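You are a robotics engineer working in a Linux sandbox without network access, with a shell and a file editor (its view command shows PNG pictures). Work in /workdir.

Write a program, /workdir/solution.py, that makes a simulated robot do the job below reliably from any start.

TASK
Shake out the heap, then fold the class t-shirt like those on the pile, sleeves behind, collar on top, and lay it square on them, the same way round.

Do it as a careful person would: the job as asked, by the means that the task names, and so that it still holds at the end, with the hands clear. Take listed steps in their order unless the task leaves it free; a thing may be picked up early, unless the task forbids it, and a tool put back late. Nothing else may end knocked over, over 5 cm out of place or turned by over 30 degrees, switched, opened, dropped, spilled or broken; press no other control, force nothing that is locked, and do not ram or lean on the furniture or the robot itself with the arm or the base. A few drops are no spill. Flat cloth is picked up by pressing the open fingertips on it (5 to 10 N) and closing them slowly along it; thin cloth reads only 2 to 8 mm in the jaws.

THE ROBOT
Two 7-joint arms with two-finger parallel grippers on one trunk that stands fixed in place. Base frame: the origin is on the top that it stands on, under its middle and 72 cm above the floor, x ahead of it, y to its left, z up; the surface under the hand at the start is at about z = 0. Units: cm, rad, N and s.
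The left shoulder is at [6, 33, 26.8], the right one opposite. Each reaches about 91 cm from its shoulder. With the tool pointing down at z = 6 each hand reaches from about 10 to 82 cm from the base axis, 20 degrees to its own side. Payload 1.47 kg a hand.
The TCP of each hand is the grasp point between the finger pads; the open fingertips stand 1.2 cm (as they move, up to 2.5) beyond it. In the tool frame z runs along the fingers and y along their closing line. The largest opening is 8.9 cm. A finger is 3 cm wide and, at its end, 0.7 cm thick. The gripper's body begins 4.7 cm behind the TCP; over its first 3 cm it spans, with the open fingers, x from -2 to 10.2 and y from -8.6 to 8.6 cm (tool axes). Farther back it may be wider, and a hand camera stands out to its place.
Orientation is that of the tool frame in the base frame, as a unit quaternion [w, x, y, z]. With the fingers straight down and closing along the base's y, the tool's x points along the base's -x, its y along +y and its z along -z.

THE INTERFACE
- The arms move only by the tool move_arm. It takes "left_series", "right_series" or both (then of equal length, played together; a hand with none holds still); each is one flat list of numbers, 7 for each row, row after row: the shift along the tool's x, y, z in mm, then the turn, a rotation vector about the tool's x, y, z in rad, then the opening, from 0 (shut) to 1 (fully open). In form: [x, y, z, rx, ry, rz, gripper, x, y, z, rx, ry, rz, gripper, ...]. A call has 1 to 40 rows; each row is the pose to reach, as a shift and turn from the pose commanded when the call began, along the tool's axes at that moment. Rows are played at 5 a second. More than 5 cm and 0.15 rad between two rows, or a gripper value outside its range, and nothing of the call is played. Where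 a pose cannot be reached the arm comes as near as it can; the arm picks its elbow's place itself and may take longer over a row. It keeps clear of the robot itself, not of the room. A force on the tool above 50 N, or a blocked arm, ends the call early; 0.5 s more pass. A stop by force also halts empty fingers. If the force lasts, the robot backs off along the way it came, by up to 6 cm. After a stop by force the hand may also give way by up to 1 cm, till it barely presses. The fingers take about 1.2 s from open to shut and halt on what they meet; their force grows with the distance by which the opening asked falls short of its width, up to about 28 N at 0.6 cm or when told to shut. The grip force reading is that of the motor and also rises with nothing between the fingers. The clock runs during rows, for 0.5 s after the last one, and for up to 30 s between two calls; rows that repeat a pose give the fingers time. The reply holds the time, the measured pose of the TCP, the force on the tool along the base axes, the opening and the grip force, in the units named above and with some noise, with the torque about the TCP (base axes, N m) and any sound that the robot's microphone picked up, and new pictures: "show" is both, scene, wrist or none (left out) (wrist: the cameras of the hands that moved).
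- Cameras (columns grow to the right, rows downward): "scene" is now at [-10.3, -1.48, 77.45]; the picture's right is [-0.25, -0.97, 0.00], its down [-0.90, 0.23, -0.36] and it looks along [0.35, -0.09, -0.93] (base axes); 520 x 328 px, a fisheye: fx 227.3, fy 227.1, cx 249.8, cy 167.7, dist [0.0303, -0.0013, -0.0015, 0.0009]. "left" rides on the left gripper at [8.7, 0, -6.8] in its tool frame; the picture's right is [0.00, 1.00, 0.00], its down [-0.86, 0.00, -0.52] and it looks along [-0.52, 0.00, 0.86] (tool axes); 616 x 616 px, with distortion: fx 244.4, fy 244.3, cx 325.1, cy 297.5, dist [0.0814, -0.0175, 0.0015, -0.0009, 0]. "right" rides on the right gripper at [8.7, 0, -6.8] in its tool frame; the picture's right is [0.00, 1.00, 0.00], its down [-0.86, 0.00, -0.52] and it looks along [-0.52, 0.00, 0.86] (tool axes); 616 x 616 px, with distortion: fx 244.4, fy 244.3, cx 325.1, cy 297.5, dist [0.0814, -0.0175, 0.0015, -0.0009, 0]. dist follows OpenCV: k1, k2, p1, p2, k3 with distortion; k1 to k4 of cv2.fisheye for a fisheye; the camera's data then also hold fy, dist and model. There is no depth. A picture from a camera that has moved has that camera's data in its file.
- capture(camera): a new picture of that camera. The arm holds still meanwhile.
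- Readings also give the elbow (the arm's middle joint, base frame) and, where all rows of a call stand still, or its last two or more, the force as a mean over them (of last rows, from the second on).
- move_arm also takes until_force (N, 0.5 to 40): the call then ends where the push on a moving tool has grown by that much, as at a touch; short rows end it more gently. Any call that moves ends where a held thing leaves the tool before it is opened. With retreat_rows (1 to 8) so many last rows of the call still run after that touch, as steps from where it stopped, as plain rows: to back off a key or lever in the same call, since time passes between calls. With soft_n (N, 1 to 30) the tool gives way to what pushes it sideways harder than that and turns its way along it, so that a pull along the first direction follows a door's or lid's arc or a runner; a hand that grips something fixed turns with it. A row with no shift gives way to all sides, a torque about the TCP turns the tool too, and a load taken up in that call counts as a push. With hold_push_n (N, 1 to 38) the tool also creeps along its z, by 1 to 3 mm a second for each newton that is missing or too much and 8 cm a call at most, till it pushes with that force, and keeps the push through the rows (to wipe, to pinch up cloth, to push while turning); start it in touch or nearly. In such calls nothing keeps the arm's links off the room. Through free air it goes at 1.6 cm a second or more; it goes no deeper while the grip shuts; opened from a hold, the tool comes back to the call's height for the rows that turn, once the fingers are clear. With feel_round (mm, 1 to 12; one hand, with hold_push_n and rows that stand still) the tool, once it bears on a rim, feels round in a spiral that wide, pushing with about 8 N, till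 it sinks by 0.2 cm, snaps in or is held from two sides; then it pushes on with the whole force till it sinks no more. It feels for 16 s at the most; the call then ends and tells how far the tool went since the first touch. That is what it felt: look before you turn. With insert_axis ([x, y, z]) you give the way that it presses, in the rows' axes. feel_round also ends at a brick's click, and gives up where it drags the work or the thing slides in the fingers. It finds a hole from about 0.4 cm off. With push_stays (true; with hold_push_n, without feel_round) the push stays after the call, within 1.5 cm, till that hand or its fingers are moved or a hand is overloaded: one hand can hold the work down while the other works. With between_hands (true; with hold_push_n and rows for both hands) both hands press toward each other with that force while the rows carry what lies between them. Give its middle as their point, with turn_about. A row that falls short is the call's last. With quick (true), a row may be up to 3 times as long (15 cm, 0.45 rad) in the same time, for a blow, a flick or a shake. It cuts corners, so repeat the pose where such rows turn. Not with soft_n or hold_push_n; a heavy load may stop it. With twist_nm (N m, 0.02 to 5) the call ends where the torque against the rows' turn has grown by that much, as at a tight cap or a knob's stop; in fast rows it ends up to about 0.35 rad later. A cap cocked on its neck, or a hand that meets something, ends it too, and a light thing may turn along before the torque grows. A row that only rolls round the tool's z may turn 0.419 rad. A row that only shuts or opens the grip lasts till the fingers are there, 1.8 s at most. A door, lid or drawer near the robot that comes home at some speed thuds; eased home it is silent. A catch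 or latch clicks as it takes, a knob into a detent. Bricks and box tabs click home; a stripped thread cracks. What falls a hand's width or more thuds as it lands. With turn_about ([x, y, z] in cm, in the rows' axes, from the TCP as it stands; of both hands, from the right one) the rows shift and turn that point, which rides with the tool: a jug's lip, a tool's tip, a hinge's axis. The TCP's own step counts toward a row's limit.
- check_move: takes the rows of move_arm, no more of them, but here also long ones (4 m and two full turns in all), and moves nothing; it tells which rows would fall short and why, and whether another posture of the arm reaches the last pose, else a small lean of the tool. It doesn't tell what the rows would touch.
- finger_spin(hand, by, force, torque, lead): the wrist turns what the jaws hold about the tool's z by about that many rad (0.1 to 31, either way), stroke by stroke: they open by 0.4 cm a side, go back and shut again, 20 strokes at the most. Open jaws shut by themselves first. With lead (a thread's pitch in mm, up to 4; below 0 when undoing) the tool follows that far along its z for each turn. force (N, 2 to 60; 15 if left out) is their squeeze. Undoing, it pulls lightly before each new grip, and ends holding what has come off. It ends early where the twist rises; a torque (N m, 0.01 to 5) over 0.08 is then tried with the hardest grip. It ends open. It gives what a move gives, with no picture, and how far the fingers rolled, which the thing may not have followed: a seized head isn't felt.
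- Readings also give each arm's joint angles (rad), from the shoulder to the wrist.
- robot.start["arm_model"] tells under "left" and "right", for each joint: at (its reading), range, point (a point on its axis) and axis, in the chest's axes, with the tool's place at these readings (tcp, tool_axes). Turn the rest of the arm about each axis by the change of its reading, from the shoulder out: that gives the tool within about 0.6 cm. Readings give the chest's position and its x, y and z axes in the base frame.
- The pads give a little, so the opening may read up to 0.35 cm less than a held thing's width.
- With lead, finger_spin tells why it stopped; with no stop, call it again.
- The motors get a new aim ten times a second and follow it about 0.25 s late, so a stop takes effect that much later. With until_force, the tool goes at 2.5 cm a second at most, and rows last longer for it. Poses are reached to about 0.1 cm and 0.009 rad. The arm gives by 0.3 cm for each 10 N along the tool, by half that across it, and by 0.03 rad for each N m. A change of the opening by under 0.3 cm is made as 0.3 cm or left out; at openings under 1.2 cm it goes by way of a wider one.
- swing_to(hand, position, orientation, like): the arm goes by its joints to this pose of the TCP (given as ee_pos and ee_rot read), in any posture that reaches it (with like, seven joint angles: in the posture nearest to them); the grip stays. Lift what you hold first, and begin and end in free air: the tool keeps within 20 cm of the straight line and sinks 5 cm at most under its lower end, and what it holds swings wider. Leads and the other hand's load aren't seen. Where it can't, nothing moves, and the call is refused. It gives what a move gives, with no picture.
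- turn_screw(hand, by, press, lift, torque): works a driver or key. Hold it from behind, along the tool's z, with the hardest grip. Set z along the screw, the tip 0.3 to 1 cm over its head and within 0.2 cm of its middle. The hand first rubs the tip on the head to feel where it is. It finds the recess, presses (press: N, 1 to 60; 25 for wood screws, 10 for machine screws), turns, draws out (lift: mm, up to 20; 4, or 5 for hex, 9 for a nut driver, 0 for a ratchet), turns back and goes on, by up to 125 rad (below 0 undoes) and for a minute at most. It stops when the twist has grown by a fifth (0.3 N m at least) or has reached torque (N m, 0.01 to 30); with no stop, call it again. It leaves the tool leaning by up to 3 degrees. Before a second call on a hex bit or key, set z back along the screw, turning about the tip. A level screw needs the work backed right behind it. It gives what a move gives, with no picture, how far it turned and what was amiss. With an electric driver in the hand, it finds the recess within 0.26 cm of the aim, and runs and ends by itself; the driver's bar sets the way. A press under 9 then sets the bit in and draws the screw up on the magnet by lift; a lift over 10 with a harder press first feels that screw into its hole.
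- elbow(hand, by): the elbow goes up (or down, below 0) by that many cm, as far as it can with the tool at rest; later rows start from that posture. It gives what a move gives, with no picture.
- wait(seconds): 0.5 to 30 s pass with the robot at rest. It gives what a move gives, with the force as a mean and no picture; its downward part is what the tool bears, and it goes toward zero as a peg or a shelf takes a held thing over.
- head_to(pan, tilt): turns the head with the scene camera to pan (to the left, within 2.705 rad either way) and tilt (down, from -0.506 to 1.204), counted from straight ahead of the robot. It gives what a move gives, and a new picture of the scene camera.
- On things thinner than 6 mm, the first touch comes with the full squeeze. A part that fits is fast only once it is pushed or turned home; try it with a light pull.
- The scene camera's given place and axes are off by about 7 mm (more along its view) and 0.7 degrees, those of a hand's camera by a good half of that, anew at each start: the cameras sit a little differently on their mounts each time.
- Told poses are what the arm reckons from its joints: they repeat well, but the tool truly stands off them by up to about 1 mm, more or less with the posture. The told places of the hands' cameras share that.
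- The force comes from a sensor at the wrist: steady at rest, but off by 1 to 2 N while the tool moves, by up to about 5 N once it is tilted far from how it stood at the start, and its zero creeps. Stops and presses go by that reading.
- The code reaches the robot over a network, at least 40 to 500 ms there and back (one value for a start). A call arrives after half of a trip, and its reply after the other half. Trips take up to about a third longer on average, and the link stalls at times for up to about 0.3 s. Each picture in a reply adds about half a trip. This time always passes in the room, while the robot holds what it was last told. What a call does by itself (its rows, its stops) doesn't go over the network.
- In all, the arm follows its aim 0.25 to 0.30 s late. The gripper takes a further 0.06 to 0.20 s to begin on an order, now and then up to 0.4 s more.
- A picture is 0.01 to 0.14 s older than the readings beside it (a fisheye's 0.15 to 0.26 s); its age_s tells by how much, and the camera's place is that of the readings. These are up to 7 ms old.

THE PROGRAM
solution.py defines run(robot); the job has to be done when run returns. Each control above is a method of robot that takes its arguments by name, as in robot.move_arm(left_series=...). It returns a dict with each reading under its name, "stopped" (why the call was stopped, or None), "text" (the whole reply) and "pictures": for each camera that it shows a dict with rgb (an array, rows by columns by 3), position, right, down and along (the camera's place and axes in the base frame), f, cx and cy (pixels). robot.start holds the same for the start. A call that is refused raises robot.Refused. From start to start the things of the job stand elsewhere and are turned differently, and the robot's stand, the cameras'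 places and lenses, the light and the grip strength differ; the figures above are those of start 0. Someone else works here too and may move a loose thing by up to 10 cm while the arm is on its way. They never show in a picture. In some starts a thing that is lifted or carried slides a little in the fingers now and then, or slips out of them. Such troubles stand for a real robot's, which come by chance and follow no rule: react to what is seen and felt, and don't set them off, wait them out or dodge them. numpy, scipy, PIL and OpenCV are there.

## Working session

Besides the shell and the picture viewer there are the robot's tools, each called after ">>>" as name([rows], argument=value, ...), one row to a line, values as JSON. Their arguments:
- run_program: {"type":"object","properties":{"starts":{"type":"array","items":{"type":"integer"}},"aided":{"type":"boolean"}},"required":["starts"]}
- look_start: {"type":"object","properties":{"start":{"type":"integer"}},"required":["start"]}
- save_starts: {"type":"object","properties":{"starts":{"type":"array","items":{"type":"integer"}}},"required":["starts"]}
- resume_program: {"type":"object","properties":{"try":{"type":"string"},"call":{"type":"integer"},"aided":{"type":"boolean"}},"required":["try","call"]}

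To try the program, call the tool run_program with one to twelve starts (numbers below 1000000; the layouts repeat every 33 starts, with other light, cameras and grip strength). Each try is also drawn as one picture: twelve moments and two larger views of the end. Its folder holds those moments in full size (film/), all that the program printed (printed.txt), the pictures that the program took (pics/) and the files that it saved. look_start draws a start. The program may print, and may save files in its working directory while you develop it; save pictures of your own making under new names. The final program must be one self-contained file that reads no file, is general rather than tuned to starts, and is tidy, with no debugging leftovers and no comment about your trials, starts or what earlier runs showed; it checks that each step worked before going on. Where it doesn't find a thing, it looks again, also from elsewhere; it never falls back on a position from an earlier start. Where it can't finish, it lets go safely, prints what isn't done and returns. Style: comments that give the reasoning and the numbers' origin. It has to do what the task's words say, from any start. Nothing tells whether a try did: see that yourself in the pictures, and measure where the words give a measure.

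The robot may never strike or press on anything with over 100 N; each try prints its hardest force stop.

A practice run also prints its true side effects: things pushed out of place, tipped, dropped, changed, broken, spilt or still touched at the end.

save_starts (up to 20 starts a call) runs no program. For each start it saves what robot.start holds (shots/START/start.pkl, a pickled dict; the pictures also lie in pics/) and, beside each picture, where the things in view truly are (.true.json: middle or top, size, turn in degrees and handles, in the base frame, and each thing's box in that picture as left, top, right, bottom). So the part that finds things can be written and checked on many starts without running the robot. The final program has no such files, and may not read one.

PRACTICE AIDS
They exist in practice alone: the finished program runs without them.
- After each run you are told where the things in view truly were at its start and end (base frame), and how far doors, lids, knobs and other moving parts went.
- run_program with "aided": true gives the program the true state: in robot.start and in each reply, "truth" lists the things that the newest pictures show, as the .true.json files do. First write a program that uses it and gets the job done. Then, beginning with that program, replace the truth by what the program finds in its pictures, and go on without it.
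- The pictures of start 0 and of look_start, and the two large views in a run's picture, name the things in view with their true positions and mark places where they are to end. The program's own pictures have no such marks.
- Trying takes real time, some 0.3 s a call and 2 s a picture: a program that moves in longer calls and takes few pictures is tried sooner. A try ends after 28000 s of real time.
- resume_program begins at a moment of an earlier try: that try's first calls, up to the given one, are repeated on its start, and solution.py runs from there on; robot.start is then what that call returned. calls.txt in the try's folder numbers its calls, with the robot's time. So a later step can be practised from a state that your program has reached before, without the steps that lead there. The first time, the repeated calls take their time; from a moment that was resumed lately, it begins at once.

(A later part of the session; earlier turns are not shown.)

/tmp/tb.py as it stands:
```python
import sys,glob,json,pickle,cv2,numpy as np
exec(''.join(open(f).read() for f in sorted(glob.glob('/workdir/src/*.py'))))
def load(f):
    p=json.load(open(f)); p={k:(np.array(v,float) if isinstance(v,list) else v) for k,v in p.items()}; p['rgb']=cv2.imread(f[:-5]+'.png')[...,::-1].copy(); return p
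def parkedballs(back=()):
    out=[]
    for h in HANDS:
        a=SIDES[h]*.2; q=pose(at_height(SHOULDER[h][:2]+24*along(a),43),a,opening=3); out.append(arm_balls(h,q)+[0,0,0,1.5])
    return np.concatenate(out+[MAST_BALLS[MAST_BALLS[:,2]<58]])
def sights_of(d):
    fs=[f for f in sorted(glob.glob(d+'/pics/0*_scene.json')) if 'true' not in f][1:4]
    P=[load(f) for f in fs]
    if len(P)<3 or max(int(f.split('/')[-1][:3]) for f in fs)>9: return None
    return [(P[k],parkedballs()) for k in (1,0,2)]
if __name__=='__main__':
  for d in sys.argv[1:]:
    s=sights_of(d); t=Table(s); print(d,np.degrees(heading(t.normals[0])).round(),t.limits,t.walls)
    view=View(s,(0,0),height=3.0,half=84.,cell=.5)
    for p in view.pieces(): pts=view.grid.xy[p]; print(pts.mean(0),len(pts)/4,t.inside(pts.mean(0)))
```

```bash
cd /workdir; cat src/d_hands.py src/h_fold.py src/j_job.py
```

```text
# ---------------------------------------------------------------- the hands at work

PINCH_SPAN = 3.0
CLOSE = 1.8  # about the error of the balls that stand for an arm
# How readily a pose gives way (see ease): at a pinch both fingertips have to meet the cloth together.
AT_PINCH, WITH_CLOTH, IN_THE_AIR = (0, 0, 0.12, 0.15, 0.04), (0, 0, 0.3, 0.35, 0.3), (4, 4, 0.6, 0.3, 0.3)


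class Setback(Exception):
    """A step has not worked; the job goes on from what is then seen."""


def from_pinch(count):
    """The give of a way that begins with a pinch."""
    return np.array([AT_PINCH] + [WITH_CLOTH] * (count - 1))


def at_row(ways, rows):
    return {h: way[rows] for h, way in ways.items()}


def joined(*parts):
    return {h: np.vstack([part[h] for part in parts]) for h in parts[0]}


def crossed(ways):
    """Whether, seen from above, one arm passes over the other anywhere on these ways."""
    if len(ways) < 2:
        return False
    ends = {h: way[:, :2] for h, way in ways.items()}
    sides = [[np.sum(left_of(ends[h] - SHOULDER[h][:2]) * (p - ends[h]), -1) for p in (ends[OTHER[h]], SHOULDER[OTHER[h]][:2])]
             for h in HANDS]
    return bool(np.any(np.all(np.prod(sides, 1) < 0, 0)))


class Hands(Arms):
    def __init__(self, robot):
        super().__init__(robot)
        self.room, self.holding, self.elbow_set = None, set(), dict.fromkeys(HANDS, np.inf)
        self.ahead = {}  # the ways that the hands are to go with what they pinch
        self.setbacks, self.dice = 0, np.random.default_rng(0)

    def arrived(self, ways, within):
        return all(np.linalg.norm((self.where(h) - way[-1])[TIP]) < within for h, way in ways.items())

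    def move(self, ways, within=2.0, **options):
        """Like go, and makes sure that the hands arrived and still hold what they held."""
        ways = {h: np.vstack([self.where(h), way]) for h, way in ways.items()}
        rest = at_row(ways, slice(1, None))
        for close in (CLOSE, 3 * CLOSE):
            self.set_elbows(rest, close)
            self.go(rest, **options)
            self.check_grips()
            stop = self.now["stopped"]
            if "until_force" in options or (not stop and self.arrived(ways, within)):
                return
            nearest = max(1, np.argmin(sum(np.linalg.norm((way - self.where(h))[:, TIP], axis=1) for h, way in ways.items())))
            # Where cloth has dropped off an open finger, it can go on from there; where an arm was short of room,
            # it can with the elbow set anew and the hands leant farther out of each other's way.
            if stop and "left the tool" not in stop:
                break
            rest = at_row(ways, slice(nearest, None))
            if not stop and self.holding >= set(ways):
                rest = ease(rest, self.margins, np.divide(WITH_CLOTH, 2), 2 * CLOSE)[0]
        self.back_out(at_row(ways, slice(nearest - 1, None, -1)))
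        raise Setback(stop or "a hand falls short of where it is sent")

    def back_out(self, ways):
        """Goes back to where there was room. An empty hand stays off the cloth, and steps aside if that gives it more."""
        empty = [h for h in ways if h not in self.holding]
        for h, way in ways.items():
            lowest = min(self.where(h)[Z], 9) if h in empty else -np.inf
            ways[h] = changed(way, tip=at_height(way, np.maximum(way[:, Z], lowest)), opening=self.asked[h])
        self.go(ways)
        for hand in empty:
            now = {h: self.where(h) for h in HANDS}
            steps = [{hand: now[hand] + pose(at_height([step], 0))} for step in np.r_[[[0, 0]], 6 * along(EIGHTHS)]]
            self.go(self.choose(steps, [0] + [1] * 8, enough=6, tries=0,
                                margins=lambda step: self.room.for_arms({**now, **step}))[1])

    def check_grips(self):
        lost = {h for h in self.holding if self.width(h) < 0.08}  # one layer reads 0.2 cm
        self.holding -= lost
        if lost:
            raise Setback(f"the cloth is not in the {' and '.join(sorted(lost))} hand")

    def margins(self, ways):
        return self.room.for_arms({**{h: self.where(h) for h in self.holding}, **ways})

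    def choose(self, options, costs=0.0, give=WITH_CLOTH, enough=2.0, tries=4, margins=None):
        """Of options, each {hand: way}, the one with most room for least cost, eased where it needs it.

        Returns its number, its ways and its room.
        """
        def rate(ways):
            rooms = np.minimum(margins(ways).min(-1), enough)
            return rooms.min() + rooms.mean(), rooms.min()

        margins = margins or self.margins
        rolled = [sum(abs(way[0, TURN] - self.where(h)[TURN]) for h, way in option.items()) for option in options]
        costs = np.add(costs, 0.1 * np.array(rolled)) + [2.5 * crossed(option) for option in options]
        # A step that has failed should not be tried in just the same way for ever.
        costs += self.dice.uniform(0, np.clip(0.4 * (self.setbacks - 1), 0, 1.5), len(options))
        scores, rooms = np.transpose([rate(option) for option in options])
        k = np.argmax(scores - costs)
        best = (scores[k] - costs[k], k, options[k], rooms[k])
        # Easing wins back most of the room that an option lacks, so its cost counts for more.
        for k in np.argsort(costs - 0.3 * scores)[:tries]:
            if 2 * enough - costs[k] > best[0] + 0.5:
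                ways, price = ease(options[k], margins, give, enough)
                score, room = rate(ways)
                if score - price - costs[k] > best[0]:
                    best = (score - price - costs[k], k, ways, room)
        return best[1:]

    def parked(self, hand):
        """Folded up beside its own shoulder, on the side where the hand is now."""
        angle = SIDES[hand] * (0.2 if abs(bearing(hand, flange(self.where(hand)))) < np.pi / 2 else -2.8)
        return pose(at_height(SHOULDER[hand][:2] + 24 * along(angle), 43), angle, opening=PINCH_SPAN)

    @staticmethod
    def route(hand, start, goal, height, level=0.0, tucked=None, passing=None):
        """Corners of a way up to height, across at level and down: poses with (bearing, radius) for (x, y).

        tucked is the radius, and passing the roll, at which the hand goes between its pedestal and the mast.
        """
        keys = np.array([start] * 4 + [goal] * 4)
        off = flange(keys)[:, :2] - SHOULDER[hand][:2]
        keys[:, 0], keys[:, 1], keys[:, TURN] = bearing(hand, flange(keys)), np.linalg.norm(off, axis=1), roll(hand, keys)
        keys[1:7, Z] = np.maximum(keys[1:7, Z], height)
        keys[3:5, Z] = np.maximum(keys[3:5, Z], level)
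        if tucked:
            # The mast leans back, so an arm that is to reach round it comes from farther behind.
            inward = -SIDES[hand] * keys[2:6, 0]
            keys[2:6, 0] = -SIDES[hand] * np.where((inward > 1.8) & (keys[2:6, 1] > 28), np.maximum(inward, 2.5), inward)
            keys[2:6, 1], keys[2:6, Z], keys[2:6, LEAN] = tucked, np.maximum(keys[2:6, Z], 29), 0
            keys[3:5, TURN] = keys[3:5, TURN] if passing is None else passing
        # The farther out, the lower the hand must be held.
        highest = np.sqrt(np.maximum(60 ** 2 - (keys[:, 1] - WRIST_OFFSET) ** 2, 150)) + 27 * (1 + fingers(keys)[:, 2])
        keys[1:7, Z] = np.minimum(keys[:, Z], highest)[1:7]
        return keys

    @staticmethod
    def rows_through(routes):
        """The routes as ways with about 5 cm or 0.3 rad from row to row."""
        keys = np.array(list(routes.values()))
        legs = np.diff(keys, axis=1)
        radius = np.maximum(keys[:, 1:, 1], keys[:, :-1, 1])
        needs = [np.sqrt((legs[..., 0] * radius) ** 2 + legs[..., 1] ** 2 + legs[..., Z] ** 2) / 5, np.abs(legs[..., 0]) / 0.25,
                 np.abs(legs[..., 0] + legs[..., TURN]) / 0.3, np.linalg.norm(legs[..., LEAN], axis=-1) / 0.15]
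        counts = np.ceil(np.max(needs, (0, 1)) - 0.02)
        times = np.concatenate([[0]] + [leg + np.arange(1, count + 1) / count for leg, count in enumerate(counts)] + [[7]])
        ways = {}
        for hand, route in routes.items():
            rows = resampled(route, times)
            angle, radius = rows[:, 0].copy(), rows[:, 1:2].copy()
            rows[:, :2] = 0
            rows[:, :2] = SHOULDER[hand][:2] + radius * along(angle) - flange(rows)[:, :2]
            ways[hand] = changed(rows, turn=rows[:, TURN] + angle)
        return ways

    def find_way(self, starts, goals, height):
        """The way with most room for the hands in goals, and how much less it has than it could."""
        still = {h: q for h, q in starts.items() if h not in goals}
        ends = self.room.for_arms({**still, **{h: np.array([starts[h], goals[h]]) for h in goals}}).min()
        enough, found = min(ends, 2.0), []  # no way has more room than its ends
        tucks = [(hands, radius, passing) for hands in {*((h,) for h in goals), tuple(goals)}
                 for radius, passing in ((21.0, None), (18.0, None), (19.0, -np.pi / 2), (19.0, np.pi / 2))]
        direct = [(z, ((), None)) for z in (0, 21, 32, 42)]
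        for level, (hands, *tuck) in direct + [(z, t) for z in (29, 41) for t in sorted(tucks, key=str)]:
            ways = self.rows_through({h: self.route(h, starts[h], goals[h], height, level, *tuck * (h in hands)) for h in goals})
            margins = self.room.for_arms({**still, **ways}).min(-1)
            if margins.min() > enough - 0.5:
                return ways, 0.0
            found.append((np.sum(np.maximum(enough - margins, 0) ** 2), margins.min(), ways))
        best = max((entry[1:] for entry in found), key=lambda entry: entry[0])
        for _, _, seed in sorted(found, key=lambda entry: entry[0])[:3]:
            lows = np.array([way[:, Z] for way in seed.values()])
            count = lows.shape[1]
            # The ends stay where they are, a hand near the table goes straight up or down, and none sinks.
            from_ends = np.minimum(np.arange(count), count - 2 - np.arange(count))
            free = np.clip(from_ends / 3, 0, 1) * np.clip(lows.min(0) / 10, 0, 1)

            def margins(ways):
                sunk = [way[..., Z] - np.minimum(low, height) + 2 for way, low in zip(ways.values(), lows)]
                return np.concatenate([self.room.for_arms({**still, **ways}), np.stack(sunk, -1)], -1)

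            ways = ease(seed, margins, np.outer(free, IN_THE_AIR), 2.0)[0]
            best = max(best, (margins(ways).min(), ways), key=lambda entry: entry[0])
            if best[0] > enough - 1:
                break
        return best[1], enough - best[0]

    def travel(self, goals, height=9.0):
        """Takes hands to poses by a way that has room; an empty hand with nothing to do is parked."""
        goals = dict(goals)
        for idle in set(HANDS) - set(goals) - self.holding:
            if np.linalg.norm((self.parked(idle) - self.where(idle))[TIP]) > 1:
                goals[idle] = self.parked(idle)
        if all(np.linalg.norm((q - self.where(h))[[0, 1, TURN]] * [1, 1, 10]) < 2 for h, q in goals.items()):
            height = 0.0
        orders = [[goals]] if goals else [[]]
        if len(goals) == 2:
            # In turn; or one of them makes way for the other first.
            orders += [[{h: goals[h]}, {OTHER[h]: goals[OTHER[h]]}] for h in HANDS]
            orders += [[{h: self.parked(h)}, {OTHER[h]: goals[OTHER[h]]}, {h: goals[h]}] for h in HANDS if h not in self.holding]
        best = (np.inf, [])
        for order in orders:
            places, lack, legs = {h: self.where(h) for h in HANDS}, 0.0, []
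            for part in order:
                ways, short = self.find_way(places, part, height)
                places.update(part)
                lack = max(lack, short, -self.room.for_arms(places).min() * (part is not order[-1]))
                legs.append(ways)
                if lack > best[0]:
                    break
            best = min(best, (lack, legs), key=lambda entry: entry[0])
            if best[0] < 1.2:
                break
        if best[0] > 3.5:
            raise Setback("there is no room for the hands to pass")
        for ways in best[1]:
            self.follow(ways)

    def follow(self, ways):
        """Plays ways from their second row on, in parts of 0.9 rad round the arms' bases, so that they stay upright."""
        rounds = np.max([np.cumsum(np.abs(np.diff(bearing(h, flange(way))))) for h, way in ways.items()], 0)
        high = np.flatnonzero(np.min([way[:, Z] for way in ways.values()], 0) > 8)
        stops = {*(np.flatnonzero(np.diff(rounds // 0.9)) + 1), len(rounds)}
        if len(high) and high[-1] > 0 and rounds[-1] % 0.9 > 0.4:
            stops.add(high[-1])
        first = 0
        for stop in sorted(stops):
            self.move({h: way[first + 1:stop + 1] for h, way in ways.items()}, step=8, quick=True)
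            first = stop

    def set_elbow(self, hand, swivel):
        """Rows turn the third joint along with the first, till the elbow lies on its side; this puts it in place."""
        def aside():
            return -SIDES[hand] * (self.now[hand + "_elbow"] - SHOULDER[hand])[:2] @ left_of(along(bearing(hand, flange(q))))

        def joints():
            return np.array(self.now[hand + "_joint angles"])

        def swing(like):
            self.call("swing_to", hand=hand, position=self.now[hand + "_ee_pos"], orientation=self.now[hand + "_ee_rot"],
                      like=like.tolist())

        q, side = self.where(hand), np.sign(swivel)
        if np.abs(np.r_[joints(), swivel] - self.elbow_set[hand]).max() < 0.2:
            return
        try:
            if abs(aside()) > 7 if side == 0 else side * aside() < -4:
                self.call("elbow", hand=hand, by=30)
            if side:
                # The elbow goes down on the side where it is, so a small swing first takes it over the top.
                # For a hand that leans far, posture is too rough to keep that swing small.
                for angle in (0.2, 0.45):
                    if side * aside() < 2 and q[Z] > 7 and np.linalg.norm(q[LEAN]) < 0.6:
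                        swing(min(posture(hand, q, angle * side)[0], key=lambda like: np.abs(like - joints()).max()))
                drop = self.now[hand + "_elbow"][2] - posture(hand, q, swivel)[1]
                if side * aside() > 1 and drop > 2:
                    self.call("elbow", hand=hand, by=-drop)
            # A swing also takes joints back from their ends, but the tool strays by some cm on the way.
            elif q[Z] > 7 and np.linalg.norm((q - self.where(OTHER[hand]))[TIP]) > 24:
                upright = min(posture(hand, q)[0], key=lambda like: abs(like[2]))
                upright[0] = -SIDES[hand] * bearing(hand, flange(q))
                if np.abs(joints() - upright)[[0, 2, 4]].max() > 0.9:
                    swing(upright)
        except self.robot.Refused:
            pass  # the elbow is as near to its place as it gets there
        self.elbow_set[hand] = np.r_[joints(), swivel]

    def set_elbows(self, ways, close=CLOSE):
        """Upright, but laid back where these ways take the arm close round the mast."""
        for hand, way in ways.items():
            way = np.vstack([self.where(hand), way, self.ahead.get(hand, way)])
            round_mast = (past_mast(hand, way, arm_balls(hand, way)) < close) & (flange(way)[:, 0] < -8)
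            self.set_elbow(hand, SWIVEL * round_mast.any())

    def touch_down(self, poses):
        """Sets the fingertips on the cloth: on the table its height is known, on the pile it is felt for."""
        unsure = max(q[Z] for q in poses.values()) > 2
        self.travel({h: q + pose((4 if unsure else 0.3) * UP) for h, q in poses.items()}, height=14 if unsure else 9)
        for hand in poses if unsure else ():
            self.move({hand: poses[hand] - pose(2.5 * UP)}, step=0.4, until_force=3)
        self.set_elbows(poses)

    def pinch(self, ways, span=PINCH_SPAN, inward=None, lifted=None):
        """At the ways' first poses, presses the open fingertips on the cloth with 7 N, closes them slowly and lifts it.

        A hand that comes up empty tries again, wider, and a little toward the place inward if there is one.
        """
        poses = at_row(ways, 0)
        for _ in range(3):
            self.ahead.update(ways)
            self.touch_down({h: changed(q, opening=span) for h, q in poses.items()})
            openings = np.r_[span, span, np.arange(span - 0.7, 0.8, -0.7), 0]
            self.play({h: changed(self.where(h), opening=openings) for h in poses}, hold_push_n=7)
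            self.holding |= set(poses)
            self.go({h: lifted[h] if lifted else self.where(h) + pose(3 * UP) for h in poses})
            empty = [h for h in poses if self.width(h) < 0.08]
            if not empty:
                return
            self.let_go(*empty, rise=1.0, span=span)
            poses = {h: poses[h] + (0 if inward is None else pose(at_height(1.5 * unit(inward - poses[h][:2]), 0)))
                     for h in empty}
            span += 0.7
        raise Setback("the fingers do not get hold of the cloth")

    def stretch(self, ways):
        """Draws the hands apart to the ways' first poses; returns the ways, narrowed if the cloth got taut before.

        A pull of 4 N tells that, and is well below what tears it out of a pinch.
        """
        self.move(at_row(ways, 0), until_force=4)
        if self.now["stopped"]:
            wanted, got = ((poses["left"] - poses["right"])[..., TIP] for poses in (ways, {h: self.where(h) for h in HANDS}))
            inward = pose(unit(wanted) * (np.linalg.norm(wanted[0]) + 1.5 - np.linalg.norm(got)) / 2)
            ways = ease({h: ways[h] - s * inward for h, s in SIDES.items()}, self.margins, WITH_CLOTH, 2.0)[0]
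            self.move(at_row(ways, 0))
        return ways

    def let_go(self, *hands, rise=8.0, span=PINCH_SPAN):
        """Opens the fingers and draws them back along their length; where that lacks room, straight up or aslant."""
        self.holding -= set(hands)
        self.ahead = {h: way for h, way in self.ahead.items() if h in self.holding}
        if hands:
            now = {h: changed(self.where(h), opening=span) for h in hands}
            options = [{h: q - pose(np.outer([0, 0.4, 1], rise * fingers(q))) for h, q in now.items()}]
            options += [{h: q + pose(rise * np.array([0 * UP, 0.4 * UP, at_height(aside, 1)])) for h, q in now.items()}
                        for aside in np.r_[[[0, 0]], 0.6 * along(EIGHTHS)]]
            self.move(self.choose(options, [0, 0.2] + [1.2] * 8, enough=1.5, tries=0)[1])

    def shake(self, direction):
        """Three jerks of 7 cm to each side, each with a drop of 4 cm."""
        jerks = [at_height(7 * s * direction, -dip) for s, dip in ((1, 0), (-1, 4), (1, 0), (-1, 4), (1, 0), (0, 0), (0, 0))]
        self.play({h: self.where(h) + pose(jerks) for h in self.holding}, quick=True)
        self.check_grips()


# ---------------------------------------------------------------- folding

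# Soft cloth that is turned over by its edge stays doubled where the fingers held it. So each fold is pinched
# along its own line instead, and what lies beyond is tucked under.
SIDE_SPAN = 3.5
DEEP_SPAN = 6.0  # so wide a pinch raises a ridge that takes in the layers below
SIDE_INSET = 1.9  # such a pinch lies this far inside the side, so that all of the 3 cm wide fingers is on cloth
ROUNDING = 1.5  # the pile's top is seen this much shorter and narrower than its rounded sides stand
SHORTENING = 1.9  # hanging by its fold on the way to the pile, the packet draws this much more cloth into the bend


def straight(stations, places):
    """How far places lie at most from a straight line over stations."""
    return np.abs(places - np.polyval(np.polyfit(stations, places, 1), stations)).max() if np.isfinite(places).all() else np.inf


def collar_middle(points, picture):
    """The second coordinate midway between the collar's tips, which stand 5 cm to either side of the print."""
    guide = picture[:, 1].mean()
    shoulders = [points[np.abs(points[:, 1] - guide - b) < 3.3] for b in (5.3, -5.3)]
    tips = [part[part[:, 0] > part[:, 0].max() - 0.5, 1].mean() if len(part) else guide for part in shoulders]
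    return np.clip(np.mean(tips), guide - 1, guide + 1)


class Folder(Layer):
    def tuck_under(self, frame, options, span):
        """Pinches with both hands and plays the option, of local tucks, that has most room."""
        _, ways, room = self.choose([frame.ways(option) for option in options], give=from_pinch(11), enough=1.5, tries=8)
        if room < -2:
            raise Setback("the hands have no room to fold the shirt")
        self.pinch(ways, span, lifted=at_row(ways, 1))
        self.move(at_row(ways, slice(2, 5)), step=3)
        self.move(at_row(ways, slice(5, None)), step=2)
        self.let_go(*HANDS, span=span)

    def fold_side(self, view, frame, side, at_hem, at_collar):
        """Tucks one side under with its sleeve; returns the view of the shirt.

        The pinches lie at_hem from the other side's edge, and at_collar from the middle of the collar.
        """
        for _ in range(2):
            local = frame.local(view.points) * [1, side]
            back, top = np.percentile(local[:, 0], [1, 100])
            collar = collar_middle(local, frame.local(view.picture) * [1, side])
            lines = np.array([np.mean(edges(local, back + np.array([3, 5, 7]))[0]) + at_hem, collar + at_collar])
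            # The fingers, 3 cm wide, stand just inside the hem, and inside the shoulder's slope.
            ends = edges(local[:, ::-1], lines + [0, SIDE_SPAN / 2])
            starts = np.array([(ends[0, 0] + 2, side * lines[0]), (ends[1, 1] - 1.7, side * lines[1])])
            if not np.isfinite(starts).all():
                break
            starts = frame.local(self.room.table.onto(frame.place(starts)))
            self.tuck_under(frame, either_way(*(tuck(start, (0, -side), SLEEVE) for start in starts)), SIDE_SPAN)
            view = self.look(frame.place(patch(back, top, 16)), level=0.8)
            if not view.shows_print():
                break
            stations = np.linspace(back + 3, top - 6, 12)
            other, folded = edges(frame.local(view.points) * [1, side], stations)
            if straight(stations, folded) < 1.2 and abs(np.mean((folded - other)[:4]) - at_hem) < 2:
                return view
        raise Setback("a side of the shirt does not stay folded under")

    def fold_in_half(self, view, frame):
        """Tucks the lower half under the chest; returns where the packet should lie, heading toward its fold."""
        frame, length, _ = squared(view.points, frame)
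        fold = length - self.room.pile.length - ROUNDING - SHORTENING
        right, left = np.mean(edges(frame.local(view.points), fold + np.array([-1, 0, 1])), 1)
        # A doubled hem falls open by up to 2.5 cm; at the end the packet is drawn straight by 1 cm.
        ways = [tuck((fold, b), (1, 0), max(fold, 18.5), 1.0) for b in (left - SIDE_INSET, right + SIDE_INSET)]
        self.tuck_under(frame, either_way(*ways, apart=True), DEEP_SPAN)
        return Frame(frame.place([(length + fold) / 2 - 3, 0]), frame.angle + np.pi)

    def fold(self, view, frame, width):
        # While the halves hang, the tucked sides fall open by 1 cm each at the hem and by 1.5 cm at the shoulders,
        # so the strip is made that much too narrow. The second tuck draws the first fold out by 0.8 cm.
        half = self.room.pile.width / 2
        view = self.fold_side(view, frame, 1, width / 2 + half - 0.75, half - 1.6)
        view = self.fold_side(view, frame, -1, 2 * half - 0.9, half - 0.8)
        return self.fold_in_half(view, frame)


# ---------------------------------------------------------------- the job

LAST_START = 1800.0  # s; no new attempt begins later: one takes some 500 s, so this leaves room for four


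class Job(Piler):
    def __init__(self, robot):
        super().__init__(robot)
        self.on_pile = False
        self.troubles = (Setback, robot.Refused, ValueError)  # the last comes of an outline too odd to be measured

    def has_time(self):
        return self.now["t"] < LAST_START and self.setbacks < 25

    def object_to(self, faults):
        """With no time left to fold it anew, a packet with faults still goes onto the pile."""
        if self.has_time():
            super().object_to(faults)

    def find_shirt(self, sights):
        """The view of the shirt on the table: by the head's pictures, by new ones, or by a hand's over the zone."""
        for turn in (0.0, 0.4, -0.4):
            if not sights:
                self.travel({})
            pieces = self.cloth_on_table(sights or self.look_round(turn))
            view = pieces and self.look(max(pieces, key=len)[::5], level=2.0, needed=False)
            if view:
                return view
            sights = None
        view = self.look(self.zone + patch(-20, 20, 20), level=2.0, needed=False)
        if not view:
            self.on_pile = bool(self.last_seen)  # once folded, it may have left the hands over the pile
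            raise Setback("the shirt is not to be seen on the table")
        return view

    def put_down(self):
        """What a hand still holds up is laid out in the zone, so that it does not fall on anything."""
        try:
            high = sorted((h for h in self.holding if self.where(h)[Z] > 8), key=self.width)
            self.let_go(*(self.holding - set(high[-1:])), rise=4)
            if high:
                self.draw_out(high[-1], DROP)
        except self.troubles as trouble:
            print("The shirt is let go where it is:", trouble)
        self.let_go(*self.holding)

    def take_off_pile(self):
        pile = self.room.pile
        spot = pile.frame.place([[0, 0, pile.height + 1]])
        ways = self.choose([{h: facing(h, pose(spot, turn))} for h in HANDS for turn in EIGHTHS], give=AT_PINCH)[1]
        self.on_pile = False
        self.pinch(ways)
        self.draw_out(*ways, DROP)
        self.let_go(*ways)

    def prepare(self):
        """Finds the table and the pile, and the places to work at; returns the head's pictures."""
        sights = self.survey()
        self.zone = self.find_zone()
        self.plan_laying()
        self.plan_opening([-side for side in self.laying])
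        return sights

    def attempt(self):
        """Does the job from what is now seen; returns what is amiss at the end."""
        if self.holding:
            self.put_down()
        if not self.on_pile:
            view = self.find_shirt(None if self.spreading else self.prepare())
            packet = self.as_packet(view) or self.see_packet(self.fold(*self.lay_flat(view)), slack=0.0)
            # The pile may have been moved meanwhile.
            self.room.pile = self.measure_pile(self.room.pile.frame.origin, self.room.pile.height) or self.room.pile
            self.lift_onto_pile(self.tow(packet))
            self.on_pile = True
        faults = self.square_up(self.last_seen)
        if faults and self.has_time():
            self.take_off_pile()
            raise Setback(in_words(faults))
        return faults and in_words(faults)

    def work(self):
        while True:
            try:
                return self.attempt()
            except self.troubles as trouble:
                if not self.has_time():
                    raise
                self.setbacks += 1
                print(f"At {self.now['t']:.0f} s: {trouble}.")

    def stand_clear(self):
        if self.holding:
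            self.put_down()
        if self.room:
            self.travel({})


def run(robot):
    job = Job(robot)
    for step in (job.work, job.stand_clear):
        try:
            amiss = step()
        except job.troubles as trouble:
            amiss = trouble
        if amiss:
            print(f"Not done: {amiss}.")
```

```bash
cd /workdir; ls runs | tail -20; ls runs/034* | head -30; ls dev; cat /tmp/strict.py; nproc
```

```text
033_start212
033_start215
033_start218
033_start221
033_start224
033_start226
033_start229
033_start230
034_start198
034_start199
034_start201
034_start202
034_start203
034_start204
034_start205
034_start208
034_start214
034_start217
034_start223
034_start227
runs/034_start198:
calls.txt
film
film.png
pics
printed.txt
solution.py

runs/034_start199:
calls.txt
film
film.png
pics
printed.txt
solution.py

runs/034_start201:
calls.txt
film
film.png
pics
printed.txt
solution.py

runs/034_start202:
calls.txt
film
film.png
pics
printed.txt
base0.py
cam.py
cat.py
cl.sh
dbg.py
ds.py
dv.py
e10.py
e11.py
e12.py
e13.py
e14.py
e15.py
e16.py
e17.py
e18.py
e19.py
e20.py
e7.py
e8.py
e9.py
kin.py
lay.py
lg.sh
mock.py
mocks.sh
mont.py
pl.py
pl2.py
raw.py
sheet.py
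sw.py
t1.py
t2.py
t3.py
t4.py
t5.py
tabs.pkl
top.py
tops.py
vp.py
vs.py
x0.py
x1.py
x1_flap.py
xl.sh
xp.py
import sys,re,os; sys.path.insert(0,'/tmp')
from tb import *
def pics(run,s): return [f for f in sorted(glob.glob(f'runs/{run}_start{s}/pics/*.json'),key=lambda f:int(os.path.basename(f).split('_')[0])) if 'true' not in f and 'scene' not in f]
if __name__=='__main__':
  for run in sys.argv[1:]:
    for s,(pile,mid,neck) in eval(open(f'/tmp/d{run}.txt').read()).items():
        fs=pics(run,s); fr=Frame(pile[:2],np.radians(pile[2]+90)); pic=load(fs[-1]); level=7.85
        v=Eyes.top_view(pic,fr.origin,level); eye=fr.local(pic['position']); loc=fr.local(v.points)
        loc=eye+(loc-eye)*(1+.06*loc[:,:1]/(pic['position'][2]-level)); lo,hi=loc.min(0),loc.max(0)
        w=None
        for f in fs[-2:-6:-1]:
            p=load(f); V=View([(p,())],p['position'][:2],1.8); c=[q for q in V.pieces(np.linalg.norm(V.grid.xy-fr.origin,axis=-1)>13) if V.area(q)>300]
            if c:
                V.of(c[0]); m,a,l,ww=box(V.points); a+=np.pi*((V.picture.mean(0)-m)@along(a)<0); pk=Packet(V,Frame(m,a))
                w=(pk.frame.origin.round(),round(np.degrees(wrap(pk.frame.angle))),round(pk.length,1),np.diff(edges(pk.frame.local(V.points),[9,4.5,0,-4,-7]),axis=0)[0].round(1)); break
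        print(run,s,'pile',pile[0],pile[2],'over C,L',(hi-[11.45,9.45]).round(1),'F,R',(-lo-[11.45,9.45]).round(1),'LW',(hi-lo).round(1),'| before',*(w or ()))
2
```

```bash
cd /workdir; cat /tmp/d034.txt; python3 /tmp/strict.py 034 033; for s in 201 203 208; do echo == $s; cat runs/034_start$s/printed.txt; tail -28 runs/034_start$s/calls.txt | cut -c1-260; done; ls runs/034_start203/film runs/034_start203/pics | head -80
```

```text
{198:((29.6,-9.4,141),(30.7,-9.3),(23.1,-18.4)),
199:((-26.2,-18.1,-139),(-27.6,-16.4),(-17.9,-25.5)),
201:((-20.0,-16.3,-160),(-19.5,-14.2),(-13.9,-24.9)),
202:((-18.5,-13.7,-115),(-19.9,-12.1),(-8.3,-17.2)),
203:((-19.7,-14.2,-164),(-20.0,-13.4),(-16.1,-25.5)),
204:((-24.4,-10.3,-121),(-26.1,-9.7),(-15.4,-17.3)),
205:((33.3,-6.2,124),(34.1,-6.0),(25.4,-12.6)),
208:((-23.4,-3.1,-156),(-24.3,-1.6),(-18.6,-13.7)),
214:((-23.7,-7.3,-138),(-25.7,-6.3),(-18.2,-16.3)),
217:((-27.5,-9.4,-158),(-28.2,-7.9),(-22.3,-19.4)),
223:((-25.2,-8.1,-119),(-26.5,-9.1),(-15.5,-15.9)),
227:((-20.4,-8.1,-136),(-21.1,-6.8),(-12.2,-16.5))}
034 198 pile 29.6 141 over C,L [0.3 0.2] F,R [-0.6 -1.6] LW [22.6 17.5] | before [ 9. 12.] -8 24.2 [15.1 15.6 16.5 17.5 16.4]
034 199 pile -26.2 -139 over C,L [0.8 0.2] F,R [ 0.5 -0.7] LW [24.2 18.4] | before [-3. 15.] 172 25.9 [16.7 17.1 17.2 16.7 16.4]
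034 201 pile -20.0 -160 over C,L [0.3 2. ] F,R [0.3 0.6] LW [23.6 21.5] | before [-3. 14.] 169 24.9 [16.2 17.  18.5 17.6 16.7]
034 202 pile -18.5 -115 over C,L [0.8 1.4] F,R [ 0.3 -1.4] LW [24.  18.9] | before [-3. 14.] 170 25.2 [15.9 16.4 17.  16.8 16.3]
034 203 pile -19.7 -164 over C,L [1.  1.8] F,R [0.2 1.3] LW [24.1 22. ] | before [-3. 15.] 176 25.2 [16.6 17.3 18.3 18.4 17.6]
034 204 pile -24.4 -121 over C,L [ 0.6 -0.3] F,R [1.4 0.7] LW [24.9 19.3] | before [-6. 16.] 169 25.9 [16.8 17.4 18.6 16.8 16.7]
034 205 pile 33.3 124 over C,L [-0.7  0.6] F,R [-0.2 -0.6] LW [22.  18.9] | before [  9. -12.] 16 23.4 [16.2 16.1 17.5 18.1 17.7]
034 208 pile -23.4 -156 over C,L [1.  1.1] F,R [1.3 1.1] LW [25.1 21. ] | before [-22. -28.] -156 24.7 [16.  17.7 17.8 16.  15.9]
034 214 pile -23.7 -138 over C,L [-0.1 -0.3] F,R [-0.2  0.4] LW [22.6 19.1] | before [-7. 16.] 168 24.5 [17.7 17.7 18.3 18.2 17.8]
034 217 pile -27.5 -158 over C,L [ 0.6 -0.3] F,R [ 0.9 -0.2] LW [24.4 18.5] | before [-3. 16.] 171 25.3 [15.8 17.9 18.8 18.2 17. ]
034 223 pile -25.2 -119 over C,L [ 1.1 -0.6] F,R [-0.3  1.7] LW [23.7 20. ] | before [-7. 16.] 166 24.8 [17.9 19.  19.9 20.  19.5]
034 227 pile -20.4 -136 over C,L [ 1.6 -0. ] F,R [-0.3  0. ] LW [24.2 18.9] | before [-2. 13.] 173 25.5 [15.8 16.8 17.7 16.7 16. ]
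033 206 pile -22.9 -103 over C,L [ 0.6 -0.3] F,R [1.  1.7] LW [24.5 20.3] | before [-6. 16.] 170 25.1 [16.9 17.8 18.8 18.9 17.8]
033 215 pile -28.2 -106.7 over C,L [ 1.4 -1. ] F,R [-0.4  0.9] LW [23.9 18.8] | before [-6. 16.] 166 25.2 [16.2 16.8 17.8 17.2 17.5]
033 221 pile -23.9 -126 over C,L [ 0.1 -0.7] F,R [ 0.2 -0.3] LW [23.2 17.9] | before [-3. 13.] 170 24.2 [15.8 16.  17.1 16.3 15.7]
033 226 pile 25.8 113 over C,L [0.5 0.8] F,R [-0.2 -0.4] LW [23.1 19.3] | before [13. 13.] -2 25.6 [15.  19.  20.5 16.8 17. ]
033 229 pile -21.1 -136 over C,L [-0.1 -0.9] F,R [-0.2 -0.5] LW [22.6 17.6] | before [-3. 14.] 171 24.3 [15.5 17.2 18.  16.4 15.9]
033 207 pile -20.0 -129 over C,L [ 0.6 -1.2] F,R [0.3 1.6] LW [23.8 19.3] | before [-4. 14.] 170 24.3 [16.3 16.9 17.5 16.9 17. ]
033 212 pile 30.4 134 over C,L [0.4 0.7] F,R [ 0.7 -0.4] LW [24.  19.2] | before [ 9. 12.] -9 25.4 [15.8 17.1 18.6 18.5 17.8]
033 230 pile -22.5 -124 over C,L [-0.1 -0.4] F,R [ 0.1 -0.6] LW [22.9 18. ] | before [-4. 16.] 167 24.5 [16.4 17.2 18.3 17.8 16.7]
033 200 pile 29.7 143 over C,L [ 0.2 -0.2] F,R [ 0.2 -1.6] LW [23.3 17.1] | before [ 9. 14.] -11 24.6 [15.2 16.  16.2 15.9 15.3]
033 218 pile -21.9 -137 over C,L [0.7 0.4] F,R [0.7 0.2] LW [24.3 19.5] | before [-4. 16.] 169 25.4 [16.  17.8 17.9 18.1 18.5]
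033 224 pile -25.9 -117.3 over C,L [ 1.  -0.2] F,R [-0.7  0.7] LW [23.1 19.4] | before [-25. -28.] -168 24.5 [15.8 16.7 16.  15.7 15.2]
033 211 pile -22.0 -122 over C,L [0.5 0.1] F,R [-0.6 -0.1] LW [22.7 18.9] | before [-4. 15.] 174 24.7 [16.9 17.3 18.1 18.1 17.1]
== 201
At 243 s: a hand falls short of where it is sent.
208 428.6 s move_arm
209 429.6 s elbow
210 431.2 s move_arm
211 431.4 s capture
212 434.6 s elbow
213 436.0 s swing_to
214 437.4 s elbow
215 439.0 s elbow
216 443.8 s move_arm
217 445.1 s elbow
218 446.2 s elbow
219 448.0 s move_arm
220 448.9 s elbow
221 450.1 s elbow
222 455.7 s move_arm
223 457.1 s move_arm
224 458.1 s elbow
225 460.2 s move_arm
226 466.0 s move_arm
227 470.7 s move_arm
228 472.1 s elbow
229 474.0 s elbow
230 475.4 s move_arm
231 478.5 s move_arm
232 478.6 s capture
233 480.1 s elbow
234 484.7 s swing_to
235 486.5 s move_arm
== 203
183 420.1 s move_arm
184 421.4 s elbow
185 423.1 s elbow
186 425.7 s move_arm
187 426.7 s elbow
188 427.8 s elbow
189 434.1 s move_arm
190 435.6 s move_arm
191 437.1 s elbow
192 439.2 s move_arm
193 444.9 s move_arm
194 449.7 s move_arm
195 451.5 s elbow
196 453.5 s elbow
197 455.8 s move_arm
198 458.2 s elbow
199 460.5 s move_arm
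200 460.7 s capture
201 462.3 s elbow
202 466.9 s swing_to
203 468.6 s move_arm
204 472.1 s move_arm
205 473.8 s move_arm
206 474.9 s move_arm
207 476.4 s move_arm
208 478.0 s move_arm
209 478.2 s capture
210 480.2 s move_arm
== 208
187 421.1 s move_arm
188 422.3 s elbow
189 426.6 s move_arm
190 431.7 s move_arm
191 434.2 s elbow
192 436.4 s move_arm
193 437.9 s elbow
194 440.3 s move_arm
195 440.5 s capture
196 442.1 s swing_to
197 443.8 s elbow
198 445.6 s move_arm
199 447.4 s elbow
200 450.9 s move_arm
201 452.7 s move_arm
202 453.9 s move_arm
203 455.5 s move_arm
204 457.2 s move_arm
205 457.4 s capture
206 459.2 s elbow
207 460.9 s move_arm
208 464.5 s move_arm
209 466.3 s move_arm
210 467.3 s move_arm
211 468.9 s move_arm
212 470.5 s move_arm
213 470.7 s capture
214 472.9 s move_arm
runs/034_start203/film:
00_0s.png
01_18s.png
02_40s.png
03_81s.png
04_104s.png
05_133s.png
06_162s.png
07_205s.png
08_257s.png
09_323s.png
10_399s.png
11_480s.png

runs/034_start203/pics:
000_left.json
000_left.png
000_right.json
000_right.png
000_scene.json
000_scene.png
002_scene.json
002_scene.png
003_scene.json
003_scene.png
004_scene.json
004_scene.png
009_left.json
009_left.png
012_left.json
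012_left.png
023_right.json
023_right.png
027_right.json
027_right.png
034_right.json
034_right.png
038_right.json
038_right.png
050_right.json
050_right.png
054_right.json
054_right.png
070_right.json
070_right.png
085_right.json
085_right.png
088_right.json
088_right.png
107_right.json
107_right.png
109_right.json
109_right.png
125_left.json
125_left.png
129_right.json
129_right.png
143_right.json
143_right.png
156_right.json
156_right.png
169_right.json
169_right.png
174_right.json
174_right.png
188_right.json
188_right.png
208_left.json
208_left.png
238_right.json
238_right.png
248_right.json
248_right.png
```

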